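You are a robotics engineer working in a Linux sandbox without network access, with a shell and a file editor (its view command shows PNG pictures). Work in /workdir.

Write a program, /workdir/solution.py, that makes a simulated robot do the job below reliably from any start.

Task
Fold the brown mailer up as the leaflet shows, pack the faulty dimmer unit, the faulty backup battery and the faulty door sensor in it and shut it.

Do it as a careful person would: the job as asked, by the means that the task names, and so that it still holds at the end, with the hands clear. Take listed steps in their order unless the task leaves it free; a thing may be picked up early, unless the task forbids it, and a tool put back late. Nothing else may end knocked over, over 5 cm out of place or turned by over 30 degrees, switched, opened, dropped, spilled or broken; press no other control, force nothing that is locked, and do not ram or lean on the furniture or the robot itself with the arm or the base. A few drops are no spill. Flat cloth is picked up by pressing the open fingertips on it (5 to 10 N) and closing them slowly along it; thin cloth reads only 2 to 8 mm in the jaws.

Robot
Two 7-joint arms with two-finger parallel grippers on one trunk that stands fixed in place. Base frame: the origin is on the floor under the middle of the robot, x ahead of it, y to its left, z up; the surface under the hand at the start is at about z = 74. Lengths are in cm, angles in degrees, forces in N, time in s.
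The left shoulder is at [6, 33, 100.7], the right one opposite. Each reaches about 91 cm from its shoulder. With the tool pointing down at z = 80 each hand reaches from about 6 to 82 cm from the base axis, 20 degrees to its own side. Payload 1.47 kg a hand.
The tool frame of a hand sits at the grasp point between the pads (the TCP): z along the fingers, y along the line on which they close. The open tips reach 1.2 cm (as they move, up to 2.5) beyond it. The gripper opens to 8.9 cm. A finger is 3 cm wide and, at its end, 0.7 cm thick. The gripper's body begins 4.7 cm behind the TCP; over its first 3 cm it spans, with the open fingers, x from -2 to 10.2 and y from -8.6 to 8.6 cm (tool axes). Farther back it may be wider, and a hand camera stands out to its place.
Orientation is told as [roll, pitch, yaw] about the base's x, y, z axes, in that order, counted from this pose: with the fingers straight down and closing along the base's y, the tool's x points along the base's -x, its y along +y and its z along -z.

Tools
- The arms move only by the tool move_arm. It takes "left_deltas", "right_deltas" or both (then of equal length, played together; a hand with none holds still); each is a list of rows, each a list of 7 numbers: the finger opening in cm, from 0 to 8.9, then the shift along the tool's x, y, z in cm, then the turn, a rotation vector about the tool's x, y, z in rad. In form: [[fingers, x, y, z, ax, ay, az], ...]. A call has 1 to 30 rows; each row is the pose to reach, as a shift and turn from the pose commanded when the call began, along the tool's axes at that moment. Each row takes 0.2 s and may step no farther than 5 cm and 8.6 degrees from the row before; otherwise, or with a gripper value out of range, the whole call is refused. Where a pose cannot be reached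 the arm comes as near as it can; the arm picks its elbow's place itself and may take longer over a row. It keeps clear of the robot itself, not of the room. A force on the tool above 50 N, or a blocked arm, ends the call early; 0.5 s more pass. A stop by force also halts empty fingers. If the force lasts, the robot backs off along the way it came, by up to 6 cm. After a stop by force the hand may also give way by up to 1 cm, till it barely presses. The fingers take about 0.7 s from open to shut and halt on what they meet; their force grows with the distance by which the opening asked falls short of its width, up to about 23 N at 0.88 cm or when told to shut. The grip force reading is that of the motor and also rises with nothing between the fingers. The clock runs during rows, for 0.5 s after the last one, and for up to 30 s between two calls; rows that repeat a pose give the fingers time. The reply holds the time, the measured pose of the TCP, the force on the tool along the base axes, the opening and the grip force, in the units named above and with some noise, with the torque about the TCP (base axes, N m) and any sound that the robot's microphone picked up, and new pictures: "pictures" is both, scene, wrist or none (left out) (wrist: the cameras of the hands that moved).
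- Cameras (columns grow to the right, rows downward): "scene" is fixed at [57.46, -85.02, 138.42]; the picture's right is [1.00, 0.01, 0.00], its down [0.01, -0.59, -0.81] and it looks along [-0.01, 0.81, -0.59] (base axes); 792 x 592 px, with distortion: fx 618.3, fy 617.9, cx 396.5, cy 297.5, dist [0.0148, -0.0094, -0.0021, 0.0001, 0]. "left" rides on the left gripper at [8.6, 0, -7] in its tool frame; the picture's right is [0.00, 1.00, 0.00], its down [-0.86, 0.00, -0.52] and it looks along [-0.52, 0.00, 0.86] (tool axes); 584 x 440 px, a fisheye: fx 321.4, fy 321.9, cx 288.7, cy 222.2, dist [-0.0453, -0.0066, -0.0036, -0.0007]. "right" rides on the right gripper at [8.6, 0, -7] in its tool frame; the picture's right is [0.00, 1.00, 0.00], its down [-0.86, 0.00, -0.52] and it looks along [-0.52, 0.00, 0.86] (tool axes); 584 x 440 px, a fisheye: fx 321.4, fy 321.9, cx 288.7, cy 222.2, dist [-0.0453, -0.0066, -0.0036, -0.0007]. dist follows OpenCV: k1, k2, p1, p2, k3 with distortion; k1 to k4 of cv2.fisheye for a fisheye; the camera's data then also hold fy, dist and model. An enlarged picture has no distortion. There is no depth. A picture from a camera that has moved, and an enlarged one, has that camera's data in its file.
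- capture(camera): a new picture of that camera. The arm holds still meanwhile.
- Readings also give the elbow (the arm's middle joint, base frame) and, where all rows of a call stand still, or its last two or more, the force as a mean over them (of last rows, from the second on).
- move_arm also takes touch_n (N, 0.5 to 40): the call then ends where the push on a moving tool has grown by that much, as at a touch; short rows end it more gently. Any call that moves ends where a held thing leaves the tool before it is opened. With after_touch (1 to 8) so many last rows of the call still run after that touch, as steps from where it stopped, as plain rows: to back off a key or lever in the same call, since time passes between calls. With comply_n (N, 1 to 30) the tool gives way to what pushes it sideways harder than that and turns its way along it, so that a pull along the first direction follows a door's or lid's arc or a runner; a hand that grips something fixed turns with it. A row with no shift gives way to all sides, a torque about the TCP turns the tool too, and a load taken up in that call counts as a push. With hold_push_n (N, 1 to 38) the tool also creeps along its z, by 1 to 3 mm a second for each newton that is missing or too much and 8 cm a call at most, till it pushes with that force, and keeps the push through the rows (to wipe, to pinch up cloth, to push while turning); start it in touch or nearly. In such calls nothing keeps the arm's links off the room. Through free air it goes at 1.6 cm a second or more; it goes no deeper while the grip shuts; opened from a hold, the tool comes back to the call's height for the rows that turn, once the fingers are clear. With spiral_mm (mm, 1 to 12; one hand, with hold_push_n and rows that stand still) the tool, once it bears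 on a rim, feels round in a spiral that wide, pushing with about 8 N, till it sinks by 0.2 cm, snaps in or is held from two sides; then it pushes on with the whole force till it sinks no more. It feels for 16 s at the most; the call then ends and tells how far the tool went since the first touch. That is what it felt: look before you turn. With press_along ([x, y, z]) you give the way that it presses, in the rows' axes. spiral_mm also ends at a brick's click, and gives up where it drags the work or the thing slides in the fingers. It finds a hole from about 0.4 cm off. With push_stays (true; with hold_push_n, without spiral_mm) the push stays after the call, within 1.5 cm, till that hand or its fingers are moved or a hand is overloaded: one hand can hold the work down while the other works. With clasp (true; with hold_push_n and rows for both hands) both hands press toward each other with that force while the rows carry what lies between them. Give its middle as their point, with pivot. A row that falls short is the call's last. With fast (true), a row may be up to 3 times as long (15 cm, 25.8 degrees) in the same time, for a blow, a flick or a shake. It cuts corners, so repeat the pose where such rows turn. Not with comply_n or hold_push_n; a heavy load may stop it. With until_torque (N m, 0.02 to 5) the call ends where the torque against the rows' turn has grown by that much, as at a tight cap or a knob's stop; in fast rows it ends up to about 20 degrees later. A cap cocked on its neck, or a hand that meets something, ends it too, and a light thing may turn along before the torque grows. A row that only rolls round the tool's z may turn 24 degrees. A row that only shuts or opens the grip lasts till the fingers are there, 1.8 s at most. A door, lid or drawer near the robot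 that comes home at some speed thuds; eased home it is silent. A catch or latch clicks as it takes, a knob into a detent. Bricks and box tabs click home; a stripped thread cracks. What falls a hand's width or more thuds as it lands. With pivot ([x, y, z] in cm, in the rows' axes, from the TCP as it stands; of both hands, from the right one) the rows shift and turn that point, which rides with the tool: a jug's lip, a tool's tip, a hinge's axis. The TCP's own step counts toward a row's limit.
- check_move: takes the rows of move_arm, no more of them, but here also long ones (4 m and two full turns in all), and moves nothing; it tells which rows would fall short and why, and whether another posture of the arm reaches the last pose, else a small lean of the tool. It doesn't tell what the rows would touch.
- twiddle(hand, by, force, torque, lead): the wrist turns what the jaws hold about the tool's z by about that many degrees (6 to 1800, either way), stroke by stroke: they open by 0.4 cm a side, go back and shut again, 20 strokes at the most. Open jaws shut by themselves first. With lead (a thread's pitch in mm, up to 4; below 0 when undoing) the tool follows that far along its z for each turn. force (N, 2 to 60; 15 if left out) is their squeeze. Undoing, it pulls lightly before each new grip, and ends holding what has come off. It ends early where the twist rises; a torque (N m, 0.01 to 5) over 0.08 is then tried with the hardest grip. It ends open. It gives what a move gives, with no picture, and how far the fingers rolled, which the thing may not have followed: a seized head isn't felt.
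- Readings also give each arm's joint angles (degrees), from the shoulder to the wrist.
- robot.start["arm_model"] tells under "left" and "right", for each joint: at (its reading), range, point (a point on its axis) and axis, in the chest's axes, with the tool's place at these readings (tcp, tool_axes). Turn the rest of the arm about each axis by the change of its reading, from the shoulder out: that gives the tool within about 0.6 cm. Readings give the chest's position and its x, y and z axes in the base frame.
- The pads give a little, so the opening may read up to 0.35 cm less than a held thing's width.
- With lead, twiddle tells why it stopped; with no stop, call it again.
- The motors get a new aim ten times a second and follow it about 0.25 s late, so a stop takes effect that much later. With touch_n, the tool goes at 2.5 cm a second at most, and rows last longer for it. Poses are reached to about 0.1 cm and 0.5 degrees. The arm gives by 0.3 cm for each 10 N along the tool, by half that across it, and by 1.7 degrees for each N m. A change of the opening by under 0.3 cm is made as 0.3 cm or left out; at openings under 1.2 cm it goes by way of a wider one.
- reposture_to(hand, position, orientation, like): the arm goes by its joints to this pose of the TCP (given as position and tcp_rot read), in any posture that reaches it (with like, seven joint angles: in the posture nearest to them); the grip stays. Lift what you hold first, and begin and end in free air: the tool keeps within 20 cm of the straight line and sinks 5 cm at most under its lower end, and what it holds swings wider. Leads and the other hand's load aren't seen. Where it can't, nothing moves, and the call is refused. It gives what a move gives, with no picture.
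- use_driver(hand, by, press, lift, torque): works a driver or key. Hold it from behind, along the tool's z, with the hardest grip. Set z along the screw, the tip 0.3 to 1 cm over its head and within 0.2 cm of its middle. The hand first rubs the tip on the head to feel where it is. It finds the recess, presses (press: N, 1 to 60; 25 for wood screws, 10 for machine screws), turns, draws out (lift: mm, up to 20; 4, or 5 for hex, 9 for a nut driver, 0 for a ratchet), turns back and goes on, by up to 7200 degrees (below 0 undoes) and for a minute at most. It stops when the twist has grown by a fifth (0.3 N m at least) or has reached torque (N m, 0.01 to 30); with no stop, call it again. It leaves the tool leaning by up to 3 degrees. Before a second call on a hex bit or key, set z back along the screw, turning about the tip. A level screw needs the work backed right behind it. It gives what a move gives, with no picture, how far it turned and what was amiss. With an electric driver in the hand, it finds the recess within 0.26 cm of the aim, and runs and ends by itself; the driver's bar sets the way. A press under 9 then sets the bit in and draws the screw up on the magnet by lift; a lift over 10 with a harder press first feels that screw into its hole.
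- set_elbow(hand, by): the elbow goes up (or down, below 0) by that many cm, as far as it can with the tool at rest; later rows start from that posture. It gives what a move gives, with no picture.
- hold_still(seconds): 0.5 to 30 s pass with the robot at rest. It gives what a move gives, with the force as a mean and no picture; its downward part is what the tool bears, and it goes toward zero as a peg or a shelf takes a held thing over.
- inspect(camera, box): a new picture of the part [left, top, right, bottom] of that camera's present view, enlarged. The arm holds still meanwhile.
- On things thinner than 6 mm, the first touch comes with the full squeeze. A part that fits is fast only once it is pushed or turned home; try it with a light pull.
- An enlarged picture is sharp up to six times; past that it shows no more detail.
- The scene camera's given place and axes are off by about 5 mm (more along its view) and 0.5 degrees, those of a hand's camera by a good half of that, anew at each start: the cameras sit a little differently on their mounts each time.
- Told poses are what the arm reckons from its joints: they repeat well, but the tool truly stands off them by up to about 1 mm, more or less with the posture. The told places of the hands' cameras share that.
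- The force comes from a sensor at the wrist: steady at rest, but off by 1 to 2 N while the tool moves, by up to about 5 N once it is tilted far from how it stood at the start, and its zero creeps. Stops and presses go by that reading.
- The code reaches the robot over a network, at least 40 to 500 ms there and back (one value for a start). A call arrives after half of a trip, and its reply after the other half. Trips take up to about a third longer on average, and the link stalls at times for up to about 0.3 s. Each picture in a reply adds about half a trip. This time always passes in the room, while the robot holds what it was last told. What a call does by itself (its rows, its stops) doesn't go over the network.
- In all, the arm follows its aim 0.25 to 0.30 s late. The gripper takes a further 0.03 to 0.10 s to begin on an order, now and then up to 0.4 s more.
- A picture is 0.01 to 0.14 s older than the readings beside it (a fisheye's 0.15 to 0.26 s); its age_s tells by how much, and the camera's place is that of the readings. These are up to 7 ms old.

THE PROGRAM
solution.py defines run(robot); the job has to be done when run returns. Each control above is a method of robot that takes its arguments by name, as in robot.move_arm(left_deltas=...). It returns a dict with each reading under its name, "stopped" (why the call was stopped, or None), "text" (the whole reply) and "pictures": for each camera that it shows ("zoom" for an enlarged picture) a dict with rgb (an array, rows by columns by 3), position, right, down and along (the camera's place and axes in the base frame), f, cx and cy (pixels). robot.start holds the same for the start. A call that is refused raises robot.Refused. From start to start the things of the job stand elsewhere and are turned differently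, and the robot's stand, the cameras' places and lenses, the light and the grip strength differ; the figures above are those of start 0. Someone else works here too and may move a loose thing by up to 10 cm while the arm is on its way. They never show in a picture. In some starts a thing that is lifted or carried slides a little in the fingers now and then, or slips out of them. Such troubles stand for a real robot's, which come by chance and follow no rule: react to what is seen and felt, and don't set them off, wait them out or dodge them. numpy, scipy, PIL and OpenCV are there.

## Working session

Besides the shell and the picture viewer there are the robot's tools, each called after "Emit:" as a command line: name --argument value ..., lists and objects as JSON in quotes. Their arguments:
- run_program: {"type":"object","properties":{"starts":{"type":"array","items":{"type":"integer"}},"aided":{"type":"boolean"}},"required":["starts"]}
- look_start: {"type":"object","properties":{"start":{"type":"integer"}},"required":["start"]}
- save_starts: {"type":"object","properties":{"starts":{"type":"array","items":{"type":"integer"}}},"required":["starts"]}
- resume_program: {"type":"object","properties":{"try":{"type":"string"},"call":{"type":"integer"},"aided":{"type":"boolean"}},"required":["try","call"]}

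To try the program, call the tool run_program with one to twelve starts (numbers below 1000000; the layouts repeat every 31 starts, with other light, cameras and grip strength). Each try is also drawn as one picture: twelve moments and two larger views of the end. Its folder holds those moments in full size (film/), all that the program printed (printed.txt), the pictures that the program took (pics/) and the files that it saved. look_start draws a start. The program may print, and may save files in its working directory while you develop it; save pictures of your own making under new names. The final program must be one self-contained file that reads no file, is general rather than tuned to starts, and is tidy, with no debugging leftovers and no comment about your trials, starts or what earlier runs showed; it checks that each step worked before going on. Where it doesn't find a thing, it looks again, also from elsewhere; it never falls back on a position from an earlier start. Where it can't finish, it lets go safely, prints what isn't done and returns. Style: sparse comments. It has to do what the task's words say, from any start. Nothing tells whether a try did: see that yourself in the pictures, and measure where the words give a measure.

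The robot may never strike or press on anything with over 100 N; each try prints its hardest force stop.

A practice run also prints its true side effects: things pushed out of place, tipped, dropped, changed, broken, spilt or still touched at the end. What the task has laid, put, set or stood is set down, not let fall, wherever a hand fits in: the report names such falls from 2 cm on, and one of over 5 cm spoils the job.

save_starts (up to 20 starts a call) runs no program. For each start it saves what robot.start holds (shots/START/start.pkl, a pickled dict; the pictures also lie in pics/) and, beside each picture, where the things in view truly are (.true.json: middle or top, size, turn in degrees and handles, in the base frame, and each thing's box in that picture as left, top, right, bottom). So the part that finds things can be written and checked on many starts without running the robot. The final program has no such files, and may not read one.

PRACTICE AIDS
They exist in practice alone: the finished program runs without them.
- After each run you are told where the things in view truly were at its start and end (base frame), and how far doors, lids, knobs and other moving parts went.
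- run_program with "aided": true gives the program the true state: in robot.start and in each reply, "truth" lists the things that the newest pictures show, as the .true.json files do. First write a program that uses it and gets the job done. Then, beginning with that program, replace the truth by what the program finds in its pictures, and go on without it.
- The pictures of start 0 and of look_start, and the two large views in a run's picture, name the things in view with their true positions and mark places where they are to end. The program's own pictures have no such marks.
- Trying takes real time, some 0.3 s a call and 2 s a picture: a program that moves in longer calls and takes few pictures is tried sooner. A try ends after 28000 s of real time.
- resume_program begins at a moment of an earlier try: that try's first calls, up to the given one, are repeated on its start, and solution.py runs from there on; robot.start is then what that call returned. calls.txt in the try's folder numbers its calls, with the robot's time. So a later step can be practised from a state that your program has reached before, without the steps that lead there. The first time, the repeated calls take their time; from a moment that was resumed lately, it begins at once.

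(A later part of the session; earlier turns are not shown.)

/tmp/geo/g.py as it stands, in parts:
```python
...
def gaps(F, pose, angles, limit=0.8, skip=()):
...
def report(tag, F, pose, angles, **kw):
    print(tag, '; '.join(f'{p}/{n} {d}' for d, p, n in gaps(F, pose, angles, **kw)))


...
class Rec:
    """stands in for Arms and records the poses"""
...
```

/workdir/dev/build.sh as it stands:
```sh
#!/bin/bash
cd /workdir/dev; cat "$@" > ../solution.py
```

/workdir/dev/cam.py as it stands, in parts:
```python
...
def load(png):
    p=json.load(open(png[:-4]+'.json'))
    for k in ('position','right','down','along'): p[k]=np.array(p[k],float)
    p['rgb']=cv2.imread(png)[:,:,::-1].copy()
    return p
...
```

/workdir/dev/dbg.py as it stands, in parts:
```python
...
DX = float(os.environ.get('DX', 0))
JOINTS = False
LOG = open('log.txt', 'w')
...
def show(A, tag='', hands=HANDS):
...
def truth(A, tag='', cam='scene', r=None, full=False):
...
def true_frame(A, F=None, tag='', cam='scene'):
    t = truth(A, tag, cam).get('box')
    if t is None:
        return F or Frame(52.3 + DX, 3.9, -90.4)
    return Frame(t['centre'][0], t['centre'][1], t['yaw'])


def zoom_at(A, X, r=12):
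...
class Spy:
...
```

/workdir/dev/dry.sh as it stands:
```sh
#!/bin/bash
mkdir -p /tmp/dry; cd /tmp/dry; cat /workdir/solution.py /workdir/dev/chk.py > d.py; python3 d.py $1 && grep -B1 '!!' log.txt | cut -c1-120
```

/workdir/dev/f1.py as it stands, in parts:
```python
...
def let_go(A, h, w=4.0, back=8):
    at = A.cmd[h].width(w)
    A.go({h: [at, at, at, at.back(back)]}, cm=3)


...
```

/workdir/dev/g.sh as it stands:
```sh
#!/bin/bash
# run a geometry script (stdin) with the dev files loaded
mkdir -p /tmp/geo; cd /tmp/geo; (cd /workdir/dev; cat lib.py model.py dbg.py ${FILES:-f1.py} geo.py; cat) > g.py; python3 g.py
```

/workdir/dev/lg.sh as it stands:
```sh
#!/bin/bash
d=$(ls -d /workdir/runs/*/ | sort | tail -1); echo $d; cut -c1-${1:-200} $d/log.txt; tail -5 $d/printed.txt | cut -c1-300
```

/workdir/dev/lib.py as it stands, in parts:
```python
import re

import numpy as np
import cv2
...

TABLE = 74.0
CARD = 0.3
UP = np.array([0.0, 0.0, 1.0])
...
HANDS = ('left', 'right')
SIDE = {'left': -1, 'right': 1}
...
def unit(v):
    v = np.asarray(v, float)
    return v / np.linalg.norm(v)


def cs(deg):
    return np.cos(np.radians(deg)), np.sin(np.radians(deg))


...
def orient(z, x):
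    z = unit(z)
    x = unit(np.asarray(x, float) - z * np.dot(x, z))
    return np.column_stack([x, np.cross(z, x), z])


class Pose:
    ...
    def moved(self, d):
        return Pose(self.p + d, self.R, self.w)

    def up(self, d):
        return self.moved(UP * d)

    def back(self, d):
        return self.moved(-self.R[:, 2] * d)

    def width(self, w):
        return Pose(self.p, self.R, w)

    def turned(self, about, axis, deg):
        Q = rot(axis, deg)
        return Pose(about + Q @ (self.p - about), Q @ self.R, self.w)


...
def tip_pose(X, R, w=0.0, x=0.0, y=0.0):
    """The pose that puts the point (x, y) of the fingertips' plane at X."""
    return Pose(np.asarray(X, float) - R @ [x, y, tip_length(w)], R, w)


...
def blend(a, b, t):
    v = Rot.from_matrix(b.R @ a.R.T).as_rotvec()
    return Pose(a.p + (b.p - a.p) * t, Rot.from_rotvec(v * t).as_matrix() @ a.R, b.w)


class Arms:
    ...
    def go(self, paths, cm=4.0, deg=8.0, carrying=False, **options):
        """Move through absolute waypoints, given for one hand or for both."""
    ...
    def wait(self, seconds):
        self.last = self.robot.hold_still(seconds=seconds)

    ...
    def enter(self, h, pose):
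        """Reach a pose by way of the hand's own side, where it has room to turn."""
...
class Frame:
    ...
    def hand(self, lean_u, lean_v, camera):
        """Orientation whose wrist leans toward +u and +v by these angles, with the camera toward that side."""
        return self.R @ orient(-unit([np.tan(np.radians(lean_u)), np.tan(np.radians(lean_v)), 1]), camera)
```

```bash
cd /workdir
cat > dev/f2.py <<'E'


SIZE = {'dimmer': (10.0, 4.0, 1.8), 'battery': (7.0, 4.6, 1.7), 'sensor': (6.2, 4.2, 1.6)}


def grasp(centre, along, width, lean):
    """Fingers across a thing whose underside has its middle at centre; the wrist leans along the thing."""
    R = orient(-UP * cs(lean)[0] - along * cs(lean)[1], along)
    return tip_pose(centre + UP * (0.3 + 1.5 * abs(cs(lean)[1])), R, width)


def pack(A, F, name, place, level):
    h = 'left' if place[1] > F.o[1] else 'right'
    s, (length, width, thick) = SIDE[h], SIZE[name]
    along = np.array([*cs(place[2]), 0])
    along *= np.sign(along @ unit([-0.2, -s, 0]))
    if name == 'dimmer':
        to, lean, tilt, v = F.U * s * cs(38)[0] - F.V * cs(38)[1], 17, 7, 0.6
    else:
        to, lean, tilt, v = -F.V, 10, 0, 0.3
    take = grasp(np.array([*place[:2], TABLE]), along, width, lean)
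    A.enter(h, take.width(width + 2.6).up(7))
    A.go({h: [take.width(width + 2.6).up(1), take.width(width + 2.6)]}, cm=3)
    A.go({h: [take.width(0)] * 4}); show(A, 'taken', h)
    front = np.cross(UP, to) * -np.sign(np.cross(UP, to) @ F.V)
    put = grasp(F.at(0, v, level), to, width, lean).turned(F.at(0, v, level) + front * width / 2, np.cross(UP, front), tilt).width(0)
    over = put.up(8.4 - level).moved(-F.V * 1.2)
    beside = over.moved(F.U * s * 19)
    A.go({h: [take.width(0).up(1.5), beside.up(-6), beside, over, put.up(7.6 - level).moved(-F.V * 0.3), put.up(1)]}, carrying=True); show(A, 'over', h)
    A.go({h: [put.up(0.3), put.up(-0.3), put.up(-0.3)]}, cm=0.4, touch_n=4, carrying=True); show(A, 'set', h)
    free = A.cmd[h].width(width + 0.8)
    A.go({h: [free] * 3 + [free.up(4), over.width(free.w).up(1), beside.width(free.w).up(2)]})
    return level + thick


def hold_side(A, F, h):
    s = SIDE[h]
    grip = tip_pose(F.at(8.5 * s, -1.3, 4.2), F.hand(0, -24, [0, -1, 0]), 1.0)
    wide = grip.width(3.2)
    A.enter(h, wide.back(7))
    A.go({h: [wide, wide] + [grip.width(0)] * 4}, cm=2); show(A, 'side held', h)


def tuck(A, F, h):
    s = SIDE[h]
    hinge = F.at(0, 5.41, 17.92)
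    grip = tip_pose(hinge + F.U * s * 4.7 + UP * 3.6, orient(-F.U * s * cs(20)[0] - UP * cs(20)[1], UP))
    at = lambda deg, w=0: grip.turned(hinge, F.U, deg).width(w)
    A.enter(h, at(0, 5).back(8))
    A.go({h: [at(0, 5)] + [at(0)] * 4}, cm=3); show(A, 'tuck held', h); truth(A, 'tuck held')
    A.go({h: [at(k) for k in range(8, 113, 8)]}); show(A, 'tuck'); truth(A, 'tuck')
    A.go({h: [at(k) for k in range(104, 55, -8)] + [at(56, 4)] * 3 + [at(56, 4).back(9)]}); truth(A, 'tuck rest')


def wing(A, F, h):
    s = SIDE[h]

    def roll(angle):
        c, k = cs(angle)
        w = max(4.5 * k + 0.3 + 0.6 * (angle < 115), 3.0 * (angle < 90))
        R = orient(-F.U * s, UP)
        corner = F.at((7.71 + 4.5 * c + 0.15 * k) * s, 5.41 - 4.5 * k + 0.15 * c + 1.2 * max(c, 0), 11.6)
        return tip_pose(corner + F.V * w / 2, R, w)
    start = roll(0).moved(F.V * 2)
    A.enter(h, start.back(8))
    A.go({h: [start] + [roll(a) for a in range(0, 91, 15)]}, cm=3); truth(A, 'wing 90')
    A.go({h: [roll(a) for a in range(100, 161, 10)] + [roll(162)] * 2}); A.wait(4); show(A, 'wing'); truth(A, 'wing')
    A.go({h: [roll(a) for a in range(150, 79, -14)] + [roll(80).back(9)]}); truth(A, 'wing rest')


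def shut(A, F, h):
    s = SIDE[h]
    flat = lambda v, z: F.V * v + UP * z

    def jaws(lid, bend, lean, slack=0.0):
        """One fingertip on the lid and the other on the tuck flap."""
        (c, k), (C, K) = cs(lid), cs(lid + bend)
        corner, down = F.at(0, 5.41, 7.45) + flat(-k, c) * 10.47, flat(cs(lean)[1], -cs(lean)[0])
        across = flat(cs(lean)[0], cs(lean)[1])
        on_tuck = corner + flat(-K, C) * 4.8 + flat(C, K) * 0.15
        outer = flat(c, k)
        w = max((0.15 + (corner - on_tuck) @ outer) / (across @ outer), (corner - on_tuck) @ across + 0.15) + slack
        return tip_pose(on_tuck + across * w / 2, orient(down, F.U * s), w)

    def press(lid, r, w):
        c, k = cs(lid)
        return tip_pose(F.at(0, 5.41, 7.45) + flat(-k, c) * r + flat(c, k) * 0.15 - F.V * w / 2, orient(-UP, F.U * s), w)
    start = jaws(0, 45, -12, 1.5)
    A.enter(h, start.up(4).moved(F.U * s * 3))
    A.go({h: [start.up(3), start] + [jaws(0, b, -12, 1.0) for b in range(55, 106, 10)] + [jaws(2, 113, -12, 0.3)]}, cm=3); show(A, 'vee', h); truth(A, 'vee')
    A.go({h: [jaws(a, 115, a / 2 - 12) for a in range(6, 49, 6)]}); show(A, '48', h); truth(A, '48')
    A.go({h: [jaws(a, 115, a / 2 - 12) for a in (54, 57, 60)]}); show(A, '60', h); truth(A, '60')
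    A.go({h: [press(61, 5.5, 7)] + [press(a, 5.5 + (a - 61) / 20, 8.9) for a in range(62, 93, 5)]}); show(A, 'down', h); truth(A, 'down')
    A.wait(8); show(A, 'down', h)
    A.go({h: [A.cmd[h].up(k) for k in (0.3, 0.6, 1, 2, 6)]}); truth(A, 'shut', full=True)
E
cat > dev/r2.py <<'E'


def run(robot):
    A = Arms(Spy(robot))
    A.cmd['left'].w = A.cmd['right'].w = 4
    F = true_frame(A)
    level = CARD
    for name, place in (('battery', (68.5 + DX, 33.3, 136)), ('sensor', (63.1 + DX, -23.9, -87)), ('dimmer', (61.1 + DX, 32.6, -84))):
        if name == 'battery':
            A.enter('right', Pose([50, -29, 98], F.hand(0, 0, [1, 0, 0]), 4))
        level = pack(A, F, name, place, level)
        F = true_frame(A, F)
    zoom_at(A, F.at(0, 0, 6), 12)
    hold_side(A, F, 'left')
    tuck(A, F, 'right')
    wing(A, F, 'right')
    hold_side(A, F, 'right')
    let_go(A, 'left', 3.2)
    wing(A, F, 'left')
    let_go(A, 'right', 3.2)
    A.enter('right', Pose([50, -29, 98], F.hand(0, 0, [1, 0, 0]), 4))
    F = true_frame(A, F)
    zoom_at(A, F.at(0, 0, 11), 15)
    shut(A, F, 'left')
    A.enter('left', Pose([50, 29, 98], F.hand(0, 0, [-1, 0, 0]), 4))
    A.wait(5)
    zoom_at(A, F.at(0, 0, 6), 12)
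    truth(A, 'end', full=True)
E
dev/build.sh lib.py dbg.py f1.py f2.py r2.py; for d in 0 4.5 -6.5; do echo DX $d; DX=$d dev/dry.sh; done
FILES="f1.py f2.py" dev/g.sh <<'E'
F=Frame(52.3,3.9,-90)
BOX={'front':90,'back':90,**{f'{h} {e}':a for h in HANDS for e,a in (('front ear',90),('back ear',90),('outer',90),('top',80),('inner',99))}}
A=Rec(); hold_side(A,F,'left')
for i in (0,1,3):
  for t in (55,90,112): report(f'hold {i} {t}',F,A.log[i][1],{**BOX,'tuck':t,'left wing':92},limit=1.3,skip=[(k,'left '+n) for k in ('tip','fin') for n in ('inner','outer','top','front ear','back ear')])
A=Rec(); tuck(A,F,'right')
for i,t in ((2,0),(9,32),(13,64),(16,88),(19,112)): report(f'tuck {t}',F,A.log[i][1],{**BOX,'tuck':t},limit=1.3,skip=[('tip','tuck'),('fin','tuck')])
A=Rec(); wing(A,F,'right')
for i,t in enumerate([0,0]+list(range(0,91,15))+list(range(100,161,10))+[162]): report(f'wing {t}',F,A.log[i][1],{**BOX,'tuck':55,'right wing':t},limit=0.8)
A=Rec(); shut(A,F,'left')
S=[(0,45)]*3+[(0,b) for b in range(55,106,10)]+[(2,113)]+[(a,115) for a in list(range(6,49,6))+[54,57,60]]+[(61,108)]+[(a,90+(90-a)/2) for a in range(62,93,5)]
for i,(l,t) in enumerate(S): report(f'shut {l} {t} w={A.log[i][1].w:.1f}',F,A.log[i][1],{**BOX,'tuck':t,'lid':l,'right wing':92,'left wing':92},limit=0.8)
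E
```

```text
DX 0
[17] taken t=35.8 | R F0,0,20 w0.00
   !! reach 16 (1.5, 'right', 22, [100.0, 90.0, -93.0, 101.0, 90.0, 83.0, 175.0])
[18] over t=41.2 | R w0.00
   !! reach 17 (1.5, 'right', 4, [100.0, 90.0, -91.0, 101.0, 90.0, 81.0, 175.0])
[19] set t=43.0 | R w0.00
   !! reach 18 (1.5, 'right', 4, [100.0, 92.0, -104.0, 101.0, 90.0, 94.0, 175.0])
--
   T tuck held  (Bw?) 
   !! reach 35 (19.5, 'right', 13, [99.0, 97.0, -73.0, 145.0, 175.0, 112.0, -175.0])
--
   T tuck  (Bw?) 
   !! reach 36 (15.3, 'right', 0, [97.0, 95.0, -75.0, 144.0, 175.0, 114.0, -175.0])
DX 4.5
[17] taken t=36.2 | R F0,0,20 w0.00
   !! reach 16 (1.7, 'right', 21, [91.0, 90.0, -96.0, 92.0, 90.0, 86.0, 175.0])
[18] over t=41.6 | R w0.00
   !! reach 17 (1.6, 'right', 4, [91.0, 90.0, -91.0, 92.0, 90.0, 81.0, 175.0])
[19] set t=43.4 | R w0.00
   !! reach 18 (1.7, 'right', 4, [92.0, 90.0, -103.0, 93.0, 90.0, 93.0, 175.0])
--
   T tuck held  (Bw?) 
   !! reach 35 (18.9, 'right', 13, [91.0, 98.0, -75.0, 136.0, 175.0, 111.0, -175.0])
--
   T tuck  (Bw?) 
   !! reach 36 (14.8, 'right', 0, [89.0, 96.0, -77.0, 134.0, 175.0, 113.0, -175.0])
DX -6.5
[17] taken t=35.4 | R F0,0,20 w0.00
   !! reach 16 (1.8, 'right', 22, [112.0, 91.0, -94.0, 113.0, 90.0, 84.0, 175.0])
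[18] over t=40.8 | R w0.00
   !! reach 17 (1.8, 'right', 4, [112.0, 90.0, -91.0, 113.0, 90.0, 81.0, 175.0])
[19] set t=42.6 | R w0.00
   !! reach 18 (1.8, 'right', 4, [111.0, 96.0, -106.0, 112.0, 90.0, 98.0, 175.0])
--
   T tuck held  (Bw?) 
   !! reach 35 (20.3, 'right', 13, [113.0, 94.0, -69.0, 158.0, 175.0, 110.0, -175.0])
--
   T tuck  (Bw?) 
   !! reach 36 (16.1, 'right', 0, [110.0, 92.0, -72.0, 156.0, 175.0, 113.0, -175.0])
hold 0 55 
hold 0 90 
hold 0 112 
hold 1 55 finA/front 0.9; black/left wing 1.0; linkA/front 1.1
hold 1 90 black/tuck 0.1; finA/front 0.9; black/left wing 1.0; linkA/front 1.1
hold 1 112 black/tuck 0.6; finA/front 0.9; black/left wing 1.0; linkA/front 1.1
hold 3 55 linkA/left inner 0.3; linkA/left top 0.3; linkB/left outer 0.4; linkB/left top 0.4; finA/front 0.9; finB/front 0.9; linkA/left front ear 0.9; linkA/left outer 0.9; linkB/left front ear 0.9; linkB/left inner 0.9; black/left wing 1.0; linkA/front 1.1; linkB/front 1.3
hold 3 90 black/tuck 0.1; linkA/left inner 0.3; linkA/left top 0.3; linkB/left outer 0.4; linkB/left top 0.4; finA/front 0.9; finB/front 0.9; linkA/left front ear 0.9; linkA/left outer 0.9; linkB/left front ear 0.9; linkB/left inner 0.9; black/left wing 1.0; linkA/front 1.1; linkB/front 1.3
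hold 3 112 linkA/left inner 0.3; linkA/left top 0.3; linkB/left outer 0.4; linkB/left top 0.4; black/tuck 0.6; finA/front 0.9; finB/front 0.9; linkA/left front ear 0.9; linkA/left outer 0.9; linkB/left front ear 0.9; linkB/left inner 0.9; black/left wing 1.0; linkA/front 1.1; linkB/front 1.3
tuck 0 
tuck 32 
tuck 64 
tuck 88 
tuck 112 
wing 0 
wing 0 
wing 0 tipA/right wing -0.1; finA/right wing 0.2
wing 15 tipA/right wing -0.0; finA/right wing 0.2
wing 30 tipA/right wing 0.2; finA/right wing 0.5
wing 45 tipA/right wing 0.1
wing 60 tipA/right wing -0.0
wing 75 tipA/right wing -0.1
wing 90 tipA/right wing -0.0; tipB/lid 0.8; tipB/right wing 0.8
wing 100 tipA/right wing 0.0; tipB/lid 0.8; tipB/right wing 0.8
wing 110 tipA/right wing 0.0; tipB/lid 0.7; tipB/right wing 0.7
wing 120 tipA/right wing 0.0; finB/lid 0.1; finB/right wing 0.1; tipB/lid 0.1; tipB/right wing 0.2
wing 130 tipA/right wing 0.0; finB/lid 0.1; finB/right wing 0.1; tipB/lid 0.1; tipB/right wing 0.7
wing 140 finB/lid 0.0; tipA/right wing 0.0; tipB/lid 0.0; finB/right wing 0.1
wing 150 finB/lid 0.0; finB/right wing 0.0; tipA/right wing 0.0; tipB/lid 0.0
wing 160 finB/lid -0.0; finB/right wing 0.0; tipA/right wing -0.0; tipB/lid -0.0; finA/right wing 0.7; linkB/lid 0.7; linkB/right wing 0.7; tipB/right wing 0.8
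wing 162 finB/lid -0.0; finB/right wing -0.0; tipA/right wing -0.0; tipB/lid -0.0; finA/right wing 0.6; linkB/lid 0.7; linkB/right wing 0.7; tipB/right wing 0.7
shut 0 45 w=5.6 
shut 0 45 w=5.6 
shut 0 45 w=5.6 tipA/tuck -0.1
shut 0 55 w=5.5 tipA/tuck -0.1
shut 0 65 w=5.8 tipA/tuck -0.1
shut 0 75 w=5.9 tipA/tuck -0.0
shut 0 85 w=6.0 tipA/tuck -0.0
shut 0 95 w=6.1 tipA/tuck -0.0
shut 0 105 w=5.9 tipA/tuck 0.0
shut 2 113 w=5.1 tipA/tuck -0.0; tipB/lid 0.3; finB/lid 0.8
shut 6 115 w=4.7 tipA/tuck 0.0; tipB/lid 0.0; finB/lid 0.6
shut 12 115 w=4.8 tipA/tuck 0.0; tipB/lid 0.0; finB/lid 0.6
shut 18 115 w=4.9 tipA/tuck -0.0; tipB/lid -0.0; finB/lid 0.7
shut 24 115 w=5.0 tipA/tuck 0.0; tipB/lid 0.0
shut 30 115 w=5.1 tipA/tuck 0.0; tipB/lid 0.0
shut 36 115 w=5.3 tipA/tuck -0.0; tipB/lid -0.0
shut 42 115 w=5.4 tipA/tuck -0.0; tipB/lid -0.0
shut 48 115 w=5.6 tipA/tuck -0.0; tipB/lid -0.0
shut 54 115 w=5.9 tipA/tuck -0.0; tipB/lid -0.0
shut 57 115 w=6.0 tipA/tuck -0.0; tipB/lid -0.0
shut 60 115 w=6.1 tipA/tuck 0.0; tipB/lid 0.0; tipA/front 0.5
shut 61 108 w=7.0 tipB/lid -0.0
shut 62 104.0 w=8.9 tipB/lid -0.1
shut 67 101.5 w=8.9 tipB/lid -0.1
shut 72 99.0 w=8.9 tipB/lid -0.1
shut 77 96.5 w=8.9 tipB/lid -0.1
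shut 82 94.0 w=8.9 tipB/lid -0.0
shut 87 91.5 w=8.9 tipB/lid -0.0
shut 92 89.0 w=8.9 tipB/lid -0.1/tmp/dry/d.py:477: UserWarning: Gimbal lock detected. Setting third angle to zero since it is not possible to uniquely determine all angles.
  A.enter(h, start.back(8))
/tmp/dry/d.py:477: UserWarning: Gimbal lock detected. Setting third angle to zero since it is not possible to uniquely determine all angles.
  A.enter(h, start.back(8))
/tmp/dry/d.py:477: UserWarning: Gimbal lock detected. Setting third angle to zero since it is not possible to uniquely determine all angles.
  A.enter(h, start.back(8))
/tmp/dry/d.py:477: UserWarning: Gimbal lock detected. Setting third angle to zero since it is not possible to uniquely determine all angles.
  A.enter(h, start.back(8))
/tmp/dry/d.py:477: UserWarning: Gimbal lock detected. Setting third angle to zero since it is not possible to uniquely determine all angles.
  A.enter(h, start.back(8))
/tmp/dry/d.py:477: UserWarning: Gimbal lock detected. Setting third angle to zero since it is not possible to uniquely determine all angles.
  A.enter(h, start.back(8))
```

```bash
cd /workdir; sed -i 's/^JOINTS = False/JOINTS = bool(os.environ.get("J"))/' dev/dbg.py; python3 - <<'E'
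s=open('/workdir/dev/lib.py').read()
s=s.replace("import re\n","import re\nimport warnings\n",1).replace("TABLE = 74.0","warnings.filterwarnings('ignore', 'Gimbal lock')\n\nTABLE = 74.0",1)
open('/workdir/dev/lib.py','w').write(s)
E
dev/build.sh lib.py dbg.py f1.py f2.py r2.py; J=1 dev/dry.sh >/dev/null; grep -v '   T' /tmp/dry/log.txt | cut -c1-150; python3 -c "
import pickle;s=pickle.load(open('/workdir/shots/261/start.pkl','rb'));print(s['right_joint angles'],s['right_position'],s['right_tcp_rot'])"
```

```text
[9] taken t=17.8 | L F0,0,20 w0.00 q1,39,-3,97,15,37,122
[10] over t=22.0 | L w0.00 q100,75,-82,113,81,67,169
[11] set t=23.8 | L F0,0,20 w0.00 q100,77,-81,113,83,67,168
[17] taken t=35.8 | R F0,0,20 w0.00 q5,35,1,102,14,43,82
   !! reach 16 (1.5, 'right', 22, [100.0, 90.0, -93.0, 101.0, 90.0, 83.0, 175.0])
[18] over t=41.2 | R w0.00 q100,90,-93,101,90,83,175
   !! reach 17 (1.5, 'right', 4, [100.0, 90.0, -91.0, 101.0, 90.0, 81.0, 175.0])
[19] set t=43.0 | R w0.00 q100,90,-91,101,90,81,175
   !! reach 18 (1.5, 'right', 4, [100.0, 92.0, -104.0, 101.0, 90.0, 94.0, 175.0])
[26] taken t=56.4 | L F0,0,20 w0.00 q-4,32,-1,109,26,42,71
[27] over t=60.2 | L w0.00 q38,18,-5,128,4,16,156
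[28] set t=62.0 | L w0.00 q45,20,-12,128,12,14,150
[35] side held t=75.4 | L w0.00 q-108,-16,136,143,-10,4,-140
[39] tuck held t=85.6 | R w0.00 q3,21,9,110,79,67,-128
   !! reach 35 (19.5, 'right', 13, [99.0, 97.0, -73.0, 145.0, 175.0, 112.0, -175.0])
[41] tuck t=89.2 | L w0.00 q-108,-16,136,143,-10,4,-140 | R w0.00 q99,97,-73,145,175,112,-175
   !! reach 36 (15.3, 'right', 0, [97.0, 95.0, -75.0, 144.0, 175.0, 114.0, -175.0])
[51] wing t=106.0 | L w0.00 q-108,-16,136,143,-10,4,-140 | R w1.69 q-5,45,15,107,90,78,-151
[58] side held t=119.8 | R w0.00 q-101,-23,137,134,-2,10,-136
[66] wing t=135.2 | L w1.69 q-13,44,13,107,82,84,-150 | R w0.00 q-101,-23,137,134,-2,10,-136
[79] vee t=158.4 | L w5.07 q24,32,5,79,3,79,118
[81] 48 t=160.8 | L w5.64 q34,13,1,121,-12,36,133
[83] 60 t=162.2 | L w6.14 q38,13,-3,127,-21,27,143
[85] down t=165.0 | L w8.90 q35,16,1,121,-0,42,126
[87] down t=165.0 | L w8.90 q35,16,1,121,-0,42,126
[83.3, -19.7, -49.8, 116.6, -15.3, 76.9, -141.3] [43.73, -15.05, 104.23] [0.0, 0.0, 0.0]
```

```bash
cd /workdir
python3 - <<'E'
s=open('/workdir/dev/f2.py').read()
s=s.replace("along *= np.sign(along @ unit([-0.2, -s, 0]))","along *= np.sign(along @ [-0.1, s, 0])")
s=s.replace("F.U * s * cs(38)[0] - F.V * cs(38)[1], 17","-F.U * s * cs(38)[0] - F.V * cs(38)[1], 17")
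s=s.replace("- UP * cs(20)[1], UP))","- UP * cs(20)[1], -UP))")
open('/workdir/dev/f2.py','w').write(s)
E
dev/build.sh lib.py dbg.py f1.py f2.py r2.py; for d in 4.5 -6.5 0; do echo DX $d; J=1 DX=$d dev/dry.sh; done;  grep -v '   T' /tmp/dry/log.txt | cut -c1-150
FILES="f1.py f2.py" dev/g.sh <<'E'
F=Frame(52.3,3.9,-90)
BOX={'front':90,'back':90,**{f'{h} {e}':a for h in HANDS for e,a in (('front ear',90),('back ear',90),('outer',90),('top',80),('inner',99))}}
A=Rec(); tuck(A,F,'right')
for i,t in ((0,0),(1,0),(2,0),(7,16),(9,32),(13,64),(16,88),(19,112)): report(f'tuck {t}',F,A.log[i][1],{**BOX,'tuck':t},limit=2.3,skip=[('tip','tuck'),('fin','tuck')])
for name,pl,lv in (('battery',(68,33,136),0.3),('dimmer',(61,33,-84),3.6)):
  A=Rec(); pack(A,F,name,pl,lv)
  L=[p for h,p in A.log]
  for i in range(7,len(L)-1):
    for t in (0,0.5): 
      g=gaps(F,blend(L[i],L[i+1],t),BOX,limit=0.9,skip=[('tip','base'),('tip','table')])
      if g: print(name,i,t,g[:3])
E
```

```text
DX 4.5
DX -6.5
DX 0
[9] taken t=17.6 | L F0,0,20 w0.00 q3,50,-1,75,-6,63,-39
[10] over t=24.2 | L w0.00 q-1,31,36,117,-42,35,-117
[11] set t=26.0 | L F0,0,20 w0.00 q-1,33,35,116,-44,34,-115
[17] taken t=38.0 | R F0,0,20 w0.00 q12,37,0,100,-14,46,-71
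[18] over t=43.2 | R w0.00 q15,34,28,105,-34,41,-116
[19] set t=45.0 | R w0.00 q15,36,28,105,-36,40,-115
[26] taken t=58.4 | L F0,0,20 w0.00 q8,34,-2,105,-21,47,-62
[27] over t=62.4 | L w0.00 q24,23,14,116,-36,40,-63
[28] set t=64.2 | L w0.00 q25,25,13,116,-37,39,-62
[35] side held t=77.6 | L w0.00 q-108,-16,136,143,-10,4,-140
[39] tuck held t=87.8 | R w0.00 q4,21,7,110,80,67,52
[41] tuck t=91.4 | L w0.00 q-108,-16,136,143,-10,4,-140 | R w0.00 q2,29,8,131,118,84,-95
[51] wing t=108.2 | L w0.00 q-108,-16,136,143,-10,4,-140 | R w1.69 q-5,45,15,107,90,78,-151
[58] side held t=122.0 | R w0.00 q-101,-23,137,134,-2,10,-136
[66] wing t=137.4 | L w1.69 q-13,44,13,107,82,84,-150 | R w0.00 q-101,-23,137,134,-2,10,-136
[79] vee t=160.6 | L w5.07 q24,32,5,79,3,79,118
[81] 48 t=163.0 | L w5.64 q34,13,1,121,-12,36,133
[83] 60 t=164.4 | L w6.14 q38,13,-3,127,-21,27,143
[85] down t=167.2 | L w8.90 q35,16,1,121,-0,42,126
[87] down t=167.2 | L w8.90 q35,16,1,121,-0,42,126
tuck 0 
tuck 0 cam/right wing 2.0
tuck 0 linkA/tuck 1.7; linkB/tuck 1.7; cam/right wing 2.0; tipA/lid 2.0; tipB/lid 2.0
tuck 16 linkA/tuck 1.7; linkB/tuck 1.7; cam/right wing 2.0; tipA/lid 2.0; tipB/lid 2.0
tuck 32 linkA/tuck 1.7; linkB/tuck 1.7; cam/right wing 2.0; tipA/lid 2.0; tipB/lid 2.0
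tuck 64 linkA/tuck 1.7; linkB/tuck 1.7; tipA/lid 2.0; tipB/lid 2.0
tuck 88 linkA/tuck 1.7; linkB/tuck 1.7; tipA/lid 2.0; tipB/lid 2.0
tuck 112 tipB/lid 1.6; linkA/tuck 1.7; linkB/tuck 1.7; tipA/lid 1.9; body/right wing 2.0; finB/lid 2.2; finB/right wing 2.2; tipB/right wing 2.2/tmp/geo/g.py:25: RuntimeWarning: invalid value encountered in divide
  return v / np.linalg.norm(v)
numpy/linalg/_linalg.py:2431: RuntimeWarning: invalid value encountered in det
  r = _umath_linalg.det(a, signature=signature)
Traceback (most recent call last):
  File "/tmp/geo/g.py", line 681, in <module>
    g=gaps(F,blend(L[i],L[i+1],t),BOX,limit=0.9,skip=[('tip','base'),('tip','table')])
             ~~~~~^^^^^^^^^^^^^^^
  File "/tmp/geo/g.py", line 83, in blend
    v = Rot.from_matrix(b.R @ a.R.T).as_rotvec()
        ~~~~~~~~~~~~~~~^^^^^^^^^^^^^
  File "scipy/spatial/transform/_rotation.pyx", line 1159, in scipy.spatial.transform._rotation.Rotation.from_matrix
numpy.linalg.LinAlgError: SVD did not converge
```

```bash
cd /workdir; sed -i 's/    front = np.cross(UP, to) \* -np.sign(np.cross(UP, to) @ F.V)/    front = np.cross(UP, to) * s/' dev/f2.py
dev/build.sh lib.py dbg.py f1.py f2.py r2.py
FILES="f1.py f2.py" dev/g.sh <<'E'
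F=Frame(52.3,3.9,-90)
BOX={'front':90,'back':90,**{f'{h} {e}':a for h in HANDS for e,a in (('front ear',90),('back ear',90),('outer',90),('top',80),('inner',99))}}
for name,pl,lv in (('battery',(68,33,136),0.3),('dimmer',(61,33,-84),3.6)):
  A=Rec(); pack(A,F,name,pl,lv)
  L=[p for h,p in A.log]
  for i in range(7,len(L)-1):
    for t in (0,0.5): 
      g=gaps(F,blend(L[i],L[i+1],t),BOX,limit=0.7,skip=[('tip','base'),('tip','table')])
      if g: print(name,i,t,g[:3])
E
```

```text
battery 7 0.5 [(0.1, 'cam', 'left wing')]
dimmer 15 0 [(0.2, 'finB', 'front'), (0.7, 'linkA', 'lid')]
dimmer 15 0.5 [(0.2, 'finB', 'front'), (0.7, 'linkA', 'lid')]
dimmer 16 0 [(0.2, 'finB', 'front'), (0.7, 'linkA', 'lid')]
dimmer 16 0.5 [(0.2, 'finB', 'front'), (0.7, 'linkA', 'lid')]
dimmer 17 0 [(0.2, 'finB', 'front'), (0.7, 'linkA', 'lid')]
dimmer 17 0.5 [(0.2, 'finB', 'front'), (0.7, 'linkA', 'lid')]
dimmer 18 0 [(0.2, 'finB', 'front'), (0.7, 'linkA', 'lid')]
dimmer 18 0.5 [(0.7, 'linkA', 'lid')]
dimmer 19 0 [(0.7, 'linkA', 'lid')]
```

Emit:
resume_program --try "030_start261" --call 56 --aided true

```text
start 261: the program crashed; ended at 203 s after 46 calls; force stops 0; side effects: returns sensor on the floor; picture: runs/031_start261/film.png
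truly, at the start (base frame, cm): brown mailer middle [52.3, 3.9, 74.1], turned -90.0 degrees; faulty dimmer unit middle [59.7, 32.6, 74.9], turned -98.0 degrees; brown mailer inside top [52.7, 3.9, 74.3], turned -90.0 degrees; faulty backup battery middle [68.5, 33.3, 74.8], turned 136.0 degrees; faulty door sensor middle [63.1, -23.9, 74.8], turned -87.0 degrees; brown mailer left inner wall middle [52.4, 24.3, 74.1], turned to 0.0 degrees (shut 90.0, open 0.0); brown mailer left wall top middle [52.4, 20.4, 74.1], turned to 0.0 degrees (shut 90.0, open 0.0); brown mailer right front ear middle [43.3, -6.9, 74.1], turned to -0.0 degrees (shut 90.0, open 0.0); brown mailer right inner wall middle [52.2, -16.5, 74.1], turned to 0.0 degrees (shut 90.0, open 0.0); brown mailer right wall top middle [52.2, -12.6, 74.1], turned to 0.0 degrees (shut 90.0, open 0.0); brown mailer left outer wall middle [52.4, 16.4, 74.1], turned to -0.0 degrees (shut 90.0, open 0.0); brown mailer left back ear middle [61.3, 14.7, 74.1], turned to 0.0 degrees (shut 90.0, open 0.0); brown mailer right outer wall middle [52.2, -8.6, 74.1], turned to -0.0 degrees (shut 90.0, open 0.0); brown mailer left lid wing middle [70.3, 14.2, 74.1], turned to 0.0 degrees (shut 90.0, open 0.0); brown mailer left front ear middle [43.5, 14.8, 74.1], turned to -0.0 degrees (shut 90.0, open 0.0); brown mailer front wall middle [43.3, 3.9, 74.1], turned to -0.0 degrees (shut 90.0, open 0.0)
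truly, at the end (base frame, cm): brown mailer middle [20.9, -36.5, 9.9], turned -162.0 degrees; faulty dimmer unit middle [59.3, 31.9, 74.9], turned -87.0 degrees; faulty backup battery middle [57.7, 5.5, 74.8], turned 24.0 degrees; faulty door sensor middle [22.1, -15.9, 0.8], turned 5.0 degrees
truly, parts that move: brown mailer left inner wall turns from 90 (shut) to 0 (open) degrees: 0 at the start, 0 to 1.4 on the way, 0.8 at the end; brown mailer left wall top turns from 90 (shut) to 0 (open) degrees: 0 at the start, -1.3 to 0 on the way, -0.8 at the end; brown mailer right front ear turns from 90 (shut) to 0 (open) degrees: -0 at the start, -0 to 0.3 on the way, 0.3 at the end; brown mailer right inner wall turns from 90 (shut) to 0 (open) degrees: 0 at the start, 0 to 0.2 on the way, 0.1 at the end; brown mailer right wall top turns from 90 (shut) to 0 (open) degrees: 0 at the start, 0 to 0.2 on the way, 0.1 at the end; brown mailer left outer wall turns from 90 (shut) to 0 (open) degrees: -0 at the start, -0.1 to 0.6 on the way, 0.1 at the end; brown mailer left back ear turns from 90 (shut) to 0 (open) degrees: 0 at the start, -75.8 to 0 on the way, -41.3 at the end; brown mailer right outer wall turns from 90 (shut) to 0 (open) degrees: -0 at the start, -0.3 to -0 on the way, -0 at the end
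Traceback (most recent call last):
  File "solution.py", line 526, in run
    wing(A, F, 'right')
    ~~~~^^^^^^^^^^^^^^^
  File "solution.py", line 480, in wing
    A.enter(h, start.back(8))
    ~~~~~~~^^^^^^^^^^^^^^^^^^
  File "solution.py", line 155, in enter
    self.posture(h, Pose(side, pose.R, pose.w))
    ~~~~~~~~~~~~^^^^^^^^^^^^^^^^^^^^^^^^^^^^^^^
  File "solution.py", line 146, in posture
    self.last = self.robot.reposture_to(hand=h, position=pose.p.tolist(), orientation=angles.tolist(), like=np.array(like).tolist())
                ~~~~~~~~~~~~~~~~~~~~~~~^^^^^^^^^^^^^^^^^^^^^^^^^^^^^^^^^^^^^^^^^^^^^^^^^^^^^^^^^^^^^^^^^^^^^^^^^^^^^^^^^^^^^^^^^^^^^
  File "solution.py", line 259, in call
    r = getattr(self.robot, k)(**kw)
Refused: it found no way there; nothing moved
```

```bash
cd /workdir; dev/lg.sh 160
```

```text
/workdir/runs/031_start261/
   T  box [51.8, 5.2, 74.1] -89 Bw=96 LBe=-41 RBe=-41 lid=1
[8] taken t=118.3 | L w4.61
[9] over t=124.5 | L e1.5 1d F-3,3,21 w4.61
[10] set t=125.8 | L F-1,1,4 w4.61 STOP  row 3 (le
   T  box [49.8, -0.7, 74.1] -63 LFe=1 LlidW=1 lid=-16
[16] taken t=138.3 | R w4.21
[17] over t=144.3 | R w4.21
[18] set t=145.9 | R w4.21
   T  box [49.9, -0.7, 74.1] -63 (Bw?) 
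[25] taken t=163.0 | L F-1,0,4 w2.41
[26] over t=167.0 | L w0.00
[27] set t=168.6 | L w0.00
   T  box [47.6, -14.8, 74.1] 39 RBe=-36 tuck=-1
     # 34 move_arm left hand out of reach, approached as far as the arm can: row 11 (row 11: the arm would meet the other arm; sh
     # 35 move_arm heard: thud, thud, thud
[35] side held t=182.9 | L e19.7 0d w0.00
     # 38 move_arm right hand out of reach, approached as far as the arm can: row 2 (row 2: the arm is stretched; short by 2.6 cm
[39] tuck held t=194.1 | R e27.7 0d w0.00
   T tuck held box [20.9, -36.5, 10.0] -162 tilt 129 (Bw?) 
     # 41 move_arm right hand out of reach, approached as far as the arm can: row 9 (row 9: the arm is stretched; short by 0.2 cm
[41] tuck t=196.7 | L e19.8 0d w0.00 | R e27.8 43d w0.00
   T tuck box [20.9, -36.5, 10.0] -162 tilt 129 (Bw?) 
     # 43 move_arm right hand out of reach, approached as far as the arm can: row 13 (row 13: the arm is stretched; short by 2.6 
   T tuck rest box [20.9, -36.5, 9.9] -162 tilt 129 (Bw?) 
           ~~~~~~~~~~~~^^
Refused: it found no way there; nothing moved
```

```bash
cd /workdir; ls; ls dev; cat dev/lib.py
```

```text
dev
pics
runs
shots
solution.py
start0
v
build.sh
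cam.py
chk.py
crop.py
dbg.py
dry.sh
e1.py
e2.py
e3.py
e4.py
e5.py
e6.py
f1.py
f2.py
g.sh
geo.py
lg.sh
lib.py
lib0.py
model.py
mont.py
orth.py
r1.py
r2.py
r3.py
r4.py
r5.py
import re
import warnings

import numpy as np
import cv2
from scipy.spatial.transform import Rotation as Rot

warnings.filterwarnings('ignore', 'Gimbal lock')

TABLE = 74.0
CARD = 0.3
UP = np.array([0.0, 0.0, 1.0])
DOWN = np.diag([-1.0, 1.0, -1.0])
HANDS = ('left', 'right')
SIDE = {'left': -1, 'right': 1}
OTHER = {'left': 'right', 'right': 'left'}


class Failed(Exception):
    pass


def unit(v):
    v = np.asarray(v, float)
    return v / np.linalg.norm(v)


def cs(deg):
    return np.cos(np.radians(deg)), np.sin(np.radians(deg))


def rot(axis, deg):
    return Rot.from_rotvec(unit(axis) * np.radians(deg)).as_matrix()


def rpy(r, p, y):
    return Rot.from_euler('xyz', [r, p, y], degrees=True).as_matrix() @ DOWN


def orient(z, x):
    z = unit(z)
    x = unit(np.asarray(x, float) - z * np.dot(x, z))
    return np.column_stack([x, np.cross(z, x), z])


class Pose:
    def __init__(self, p, R, w):
        self.p, self.R, self.w = np.array(p, float), np.array(R, float), float(w)

    def moved(self, d):
        return Pose(self.p + d, self.R, self.w)

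    def up(self, d):
        return self.moved(UP * d)

    def back(self, d):
        return self.moved(-self.R[:, 2] * d)

    def width(self, w):
        return Pose(self.p, self.R, w)

    def turned(self, about, axis, deg):
        Q = rot(axis, deg)
        return Pose(about + Q @ (self.p - about), Q @ self.R, self.w)


def tip_length(w):
    return np.sqrt(5.5 ** 2 - (w / 2 - 0.9) ** 2) - 2.98


def tip_pose(X, R, w=0.0, x=0.0, y=0.0):
    """The pose that puts the point (x, y) of the fingertips' plane at X."""
    return Pose(np.asarray(X, float) - R @ [x, y, tip_length(w)], R, w)


def touching(X, R, n, w=0.0):
    """The pose that puts the fingertips' foremost point along n at X."""
    t = np.clip(8 * R.T @ n, -1, 1)
    return tip_pose(X, R, w, 1.5 * t[0], (w / 2 + 0.68) * t[1])


def blend(a, b, t):
    v = Rot.from_matrix(b.R @ a.R.T).as_rotvec()
    return Pose(a.p + (b.p - a.p) * t, Rot.from_rotvec(v * t).as_matrix() @ a.R, b.w)


class Arms:
    def __init__(self, robot):
        self.robot, self.last = robot, robot.start
        self.cmd = {h: self.measured(h) for h in HANDS}

    def measured(self, h):
        return Pose(self.last[h + '_position'], rpy(*self.last[h + '_tcp_rot']), min(8.9, self.last[h + '_width']))

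    def force(self, h):
        return np.array(self.last[h + '_force'])

    def go(self, paths, cm=4.0, deg=8.0, carrying=False, **options):
        """Move through absolute waypoints, given for one hand or for both."""
        paths = {h: [p] if isinstance(p, Pose) else list(p) for h, p in paths.items()}
        rows, at = {h: [] for h in paths}, dict(self.cmd)
        for i in range(max(map(len, paths.values()))):
            to = {h: p[min(i, len(p) - 1)] for h, p in paths.items()}
            need = max(max(np.linalg.norm(to[h].p - at[h].p) / cm,
                           np.degrees(Rot.from_matrix(to[h].R @ at[h].R.T).magnitude()) / deg) for h in paths)
            k = max(1, int(np.ceil(need - 0.02)))
            for h in paths:
                rows[h] += [blend(at[h], to[h], (j + 1) / k) for j in range(k)]
            at = to
        while any(rows.values()):
            deltas = {}
            for h in paths:
                c = self.cmd[h]
                deltas[h + '_deltas'] = [[float(np.clip(q.w, 0, 8.9)), *(c.R.T @ (q.p - c.p)).tolist(),
                                          *Rot.from_matrix(c.R.T @ q.R).as_rotvec().tolist()] for q in rows[h][:30]]
            self.last = self.robot.move_arm(**deltas, **options)
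            stop = self.last['stopped'] or ''
            row = re.search(r'row (\d+)', stop)
            done = int(row.group(1)) if row else 30
            for h in paths:
                self.cmd[h], rows[h] = rows[h][:done][-1], rows[h][done:]
                if stop or 'hold_push_n' in options:
                    self.settle(h)
            if 'left the tool' in stop and not carrying and any(rows.values()):
                return self.go(rows, cm, deg, **options)
            if stop:
                break
        return self.last

    def wait(self, seconds):
        self.last = self.robot.hold_still(seconds=seconds)

    def settle(self, *hands):
        for h in hands:
            self.cmd[h] = self.measured(h).width(self.cmd[h].w)

    def posture(self, h, pose):
        """Go through free air to a pose, with the elbow up and the wrist unwound."""
        swing = Rot.align_vectors([-UP], [pose.R[:, 2]])[0]
        x = swing.apply(pose.R[:, 0])
        spin = (-SIDE[h] * np.degrees(np.arctan2(-x[1], -x[0])) + 30) % 360 - 30
        turn = np.degrees(np.arctan2(33 + SIDE[h] * pose.p[1], pose.p[0] - 6))
        out = np.clip(60 - turn - spin, 0, 55)
        like = [turn - out, 10 + 0.6 * out, 1.2 * out, 120, -0.7 * out, 55, np.clip(turn + spin - 180, -150, 160)]
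        angles = Rot.from_matrix(pose.R @ DOWN).as_euler('xyz', degrees=True)
        self.last = self.robot.reposture_to(hand=h, position=pose.p.tolist(), orientation=angles.tolist(), like=np.array(like).tolist())
        self.settle(h)

    def enter(self, h, pose):
        """Reach a pose by way of the hand's own side, where it has room to turn."""
        at = self.cmd[h]
        side = np.array([50.0, -29.0 * SIDE[h], TABLE + 24])
        if np.linalg.norm(at.p - side) > 3:
            self.go({h: [Pose([at.p[0], side[1], max(at.p[2], TABLE + 12)], at.R, at.w), Pose(side, at.R, pose.w)]}, cm=4.8)
        self.posture(h, Pose(side, pose.R, pose.w))
        self.go({h: [Pose([pose.p[0], side[1], max(pose.p[2], TABLE + 12)], pose.R, pose.w), pose]}, cm=4.8)

    def press(self, h, pose, newtons):
        """Bear down on the card with about that force; pose is the touching pose."""
        self.go({h: [pose.up(1.0), pose.up(0.3), pose, pose.up(-0.3), pose.up(-0.3)]}, cm=2.5)
        for _ in range(4):
            missing = newtons - self.force(h)[2]
            if missing < 2.5:
                return
            self.go({h: [self.cmd[h].up(-missing / 30)] * 2})


class Frame:
    def __init__(self, x, y, yaw):
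        self.o, self.R, self.yaw = np.array([x, y, TABLE]), rot(UP, yaw), yaw
        self.U, self.V = self.R[:, 0], self.R[:, 1]

    def at(self, u, v, z):
        return self.o + self.R @ [u, v, z]

    def hand(self, lean_u, lean_v, camera):
        """Orientation whose wrist leans toward +u and +v by these angles, with the camera toward that side."""
        return self.R @ orient(-unit([np.tan(np.radians(lean_u)), np.tan(np.radians(lean_v)), 1]), camera)
```

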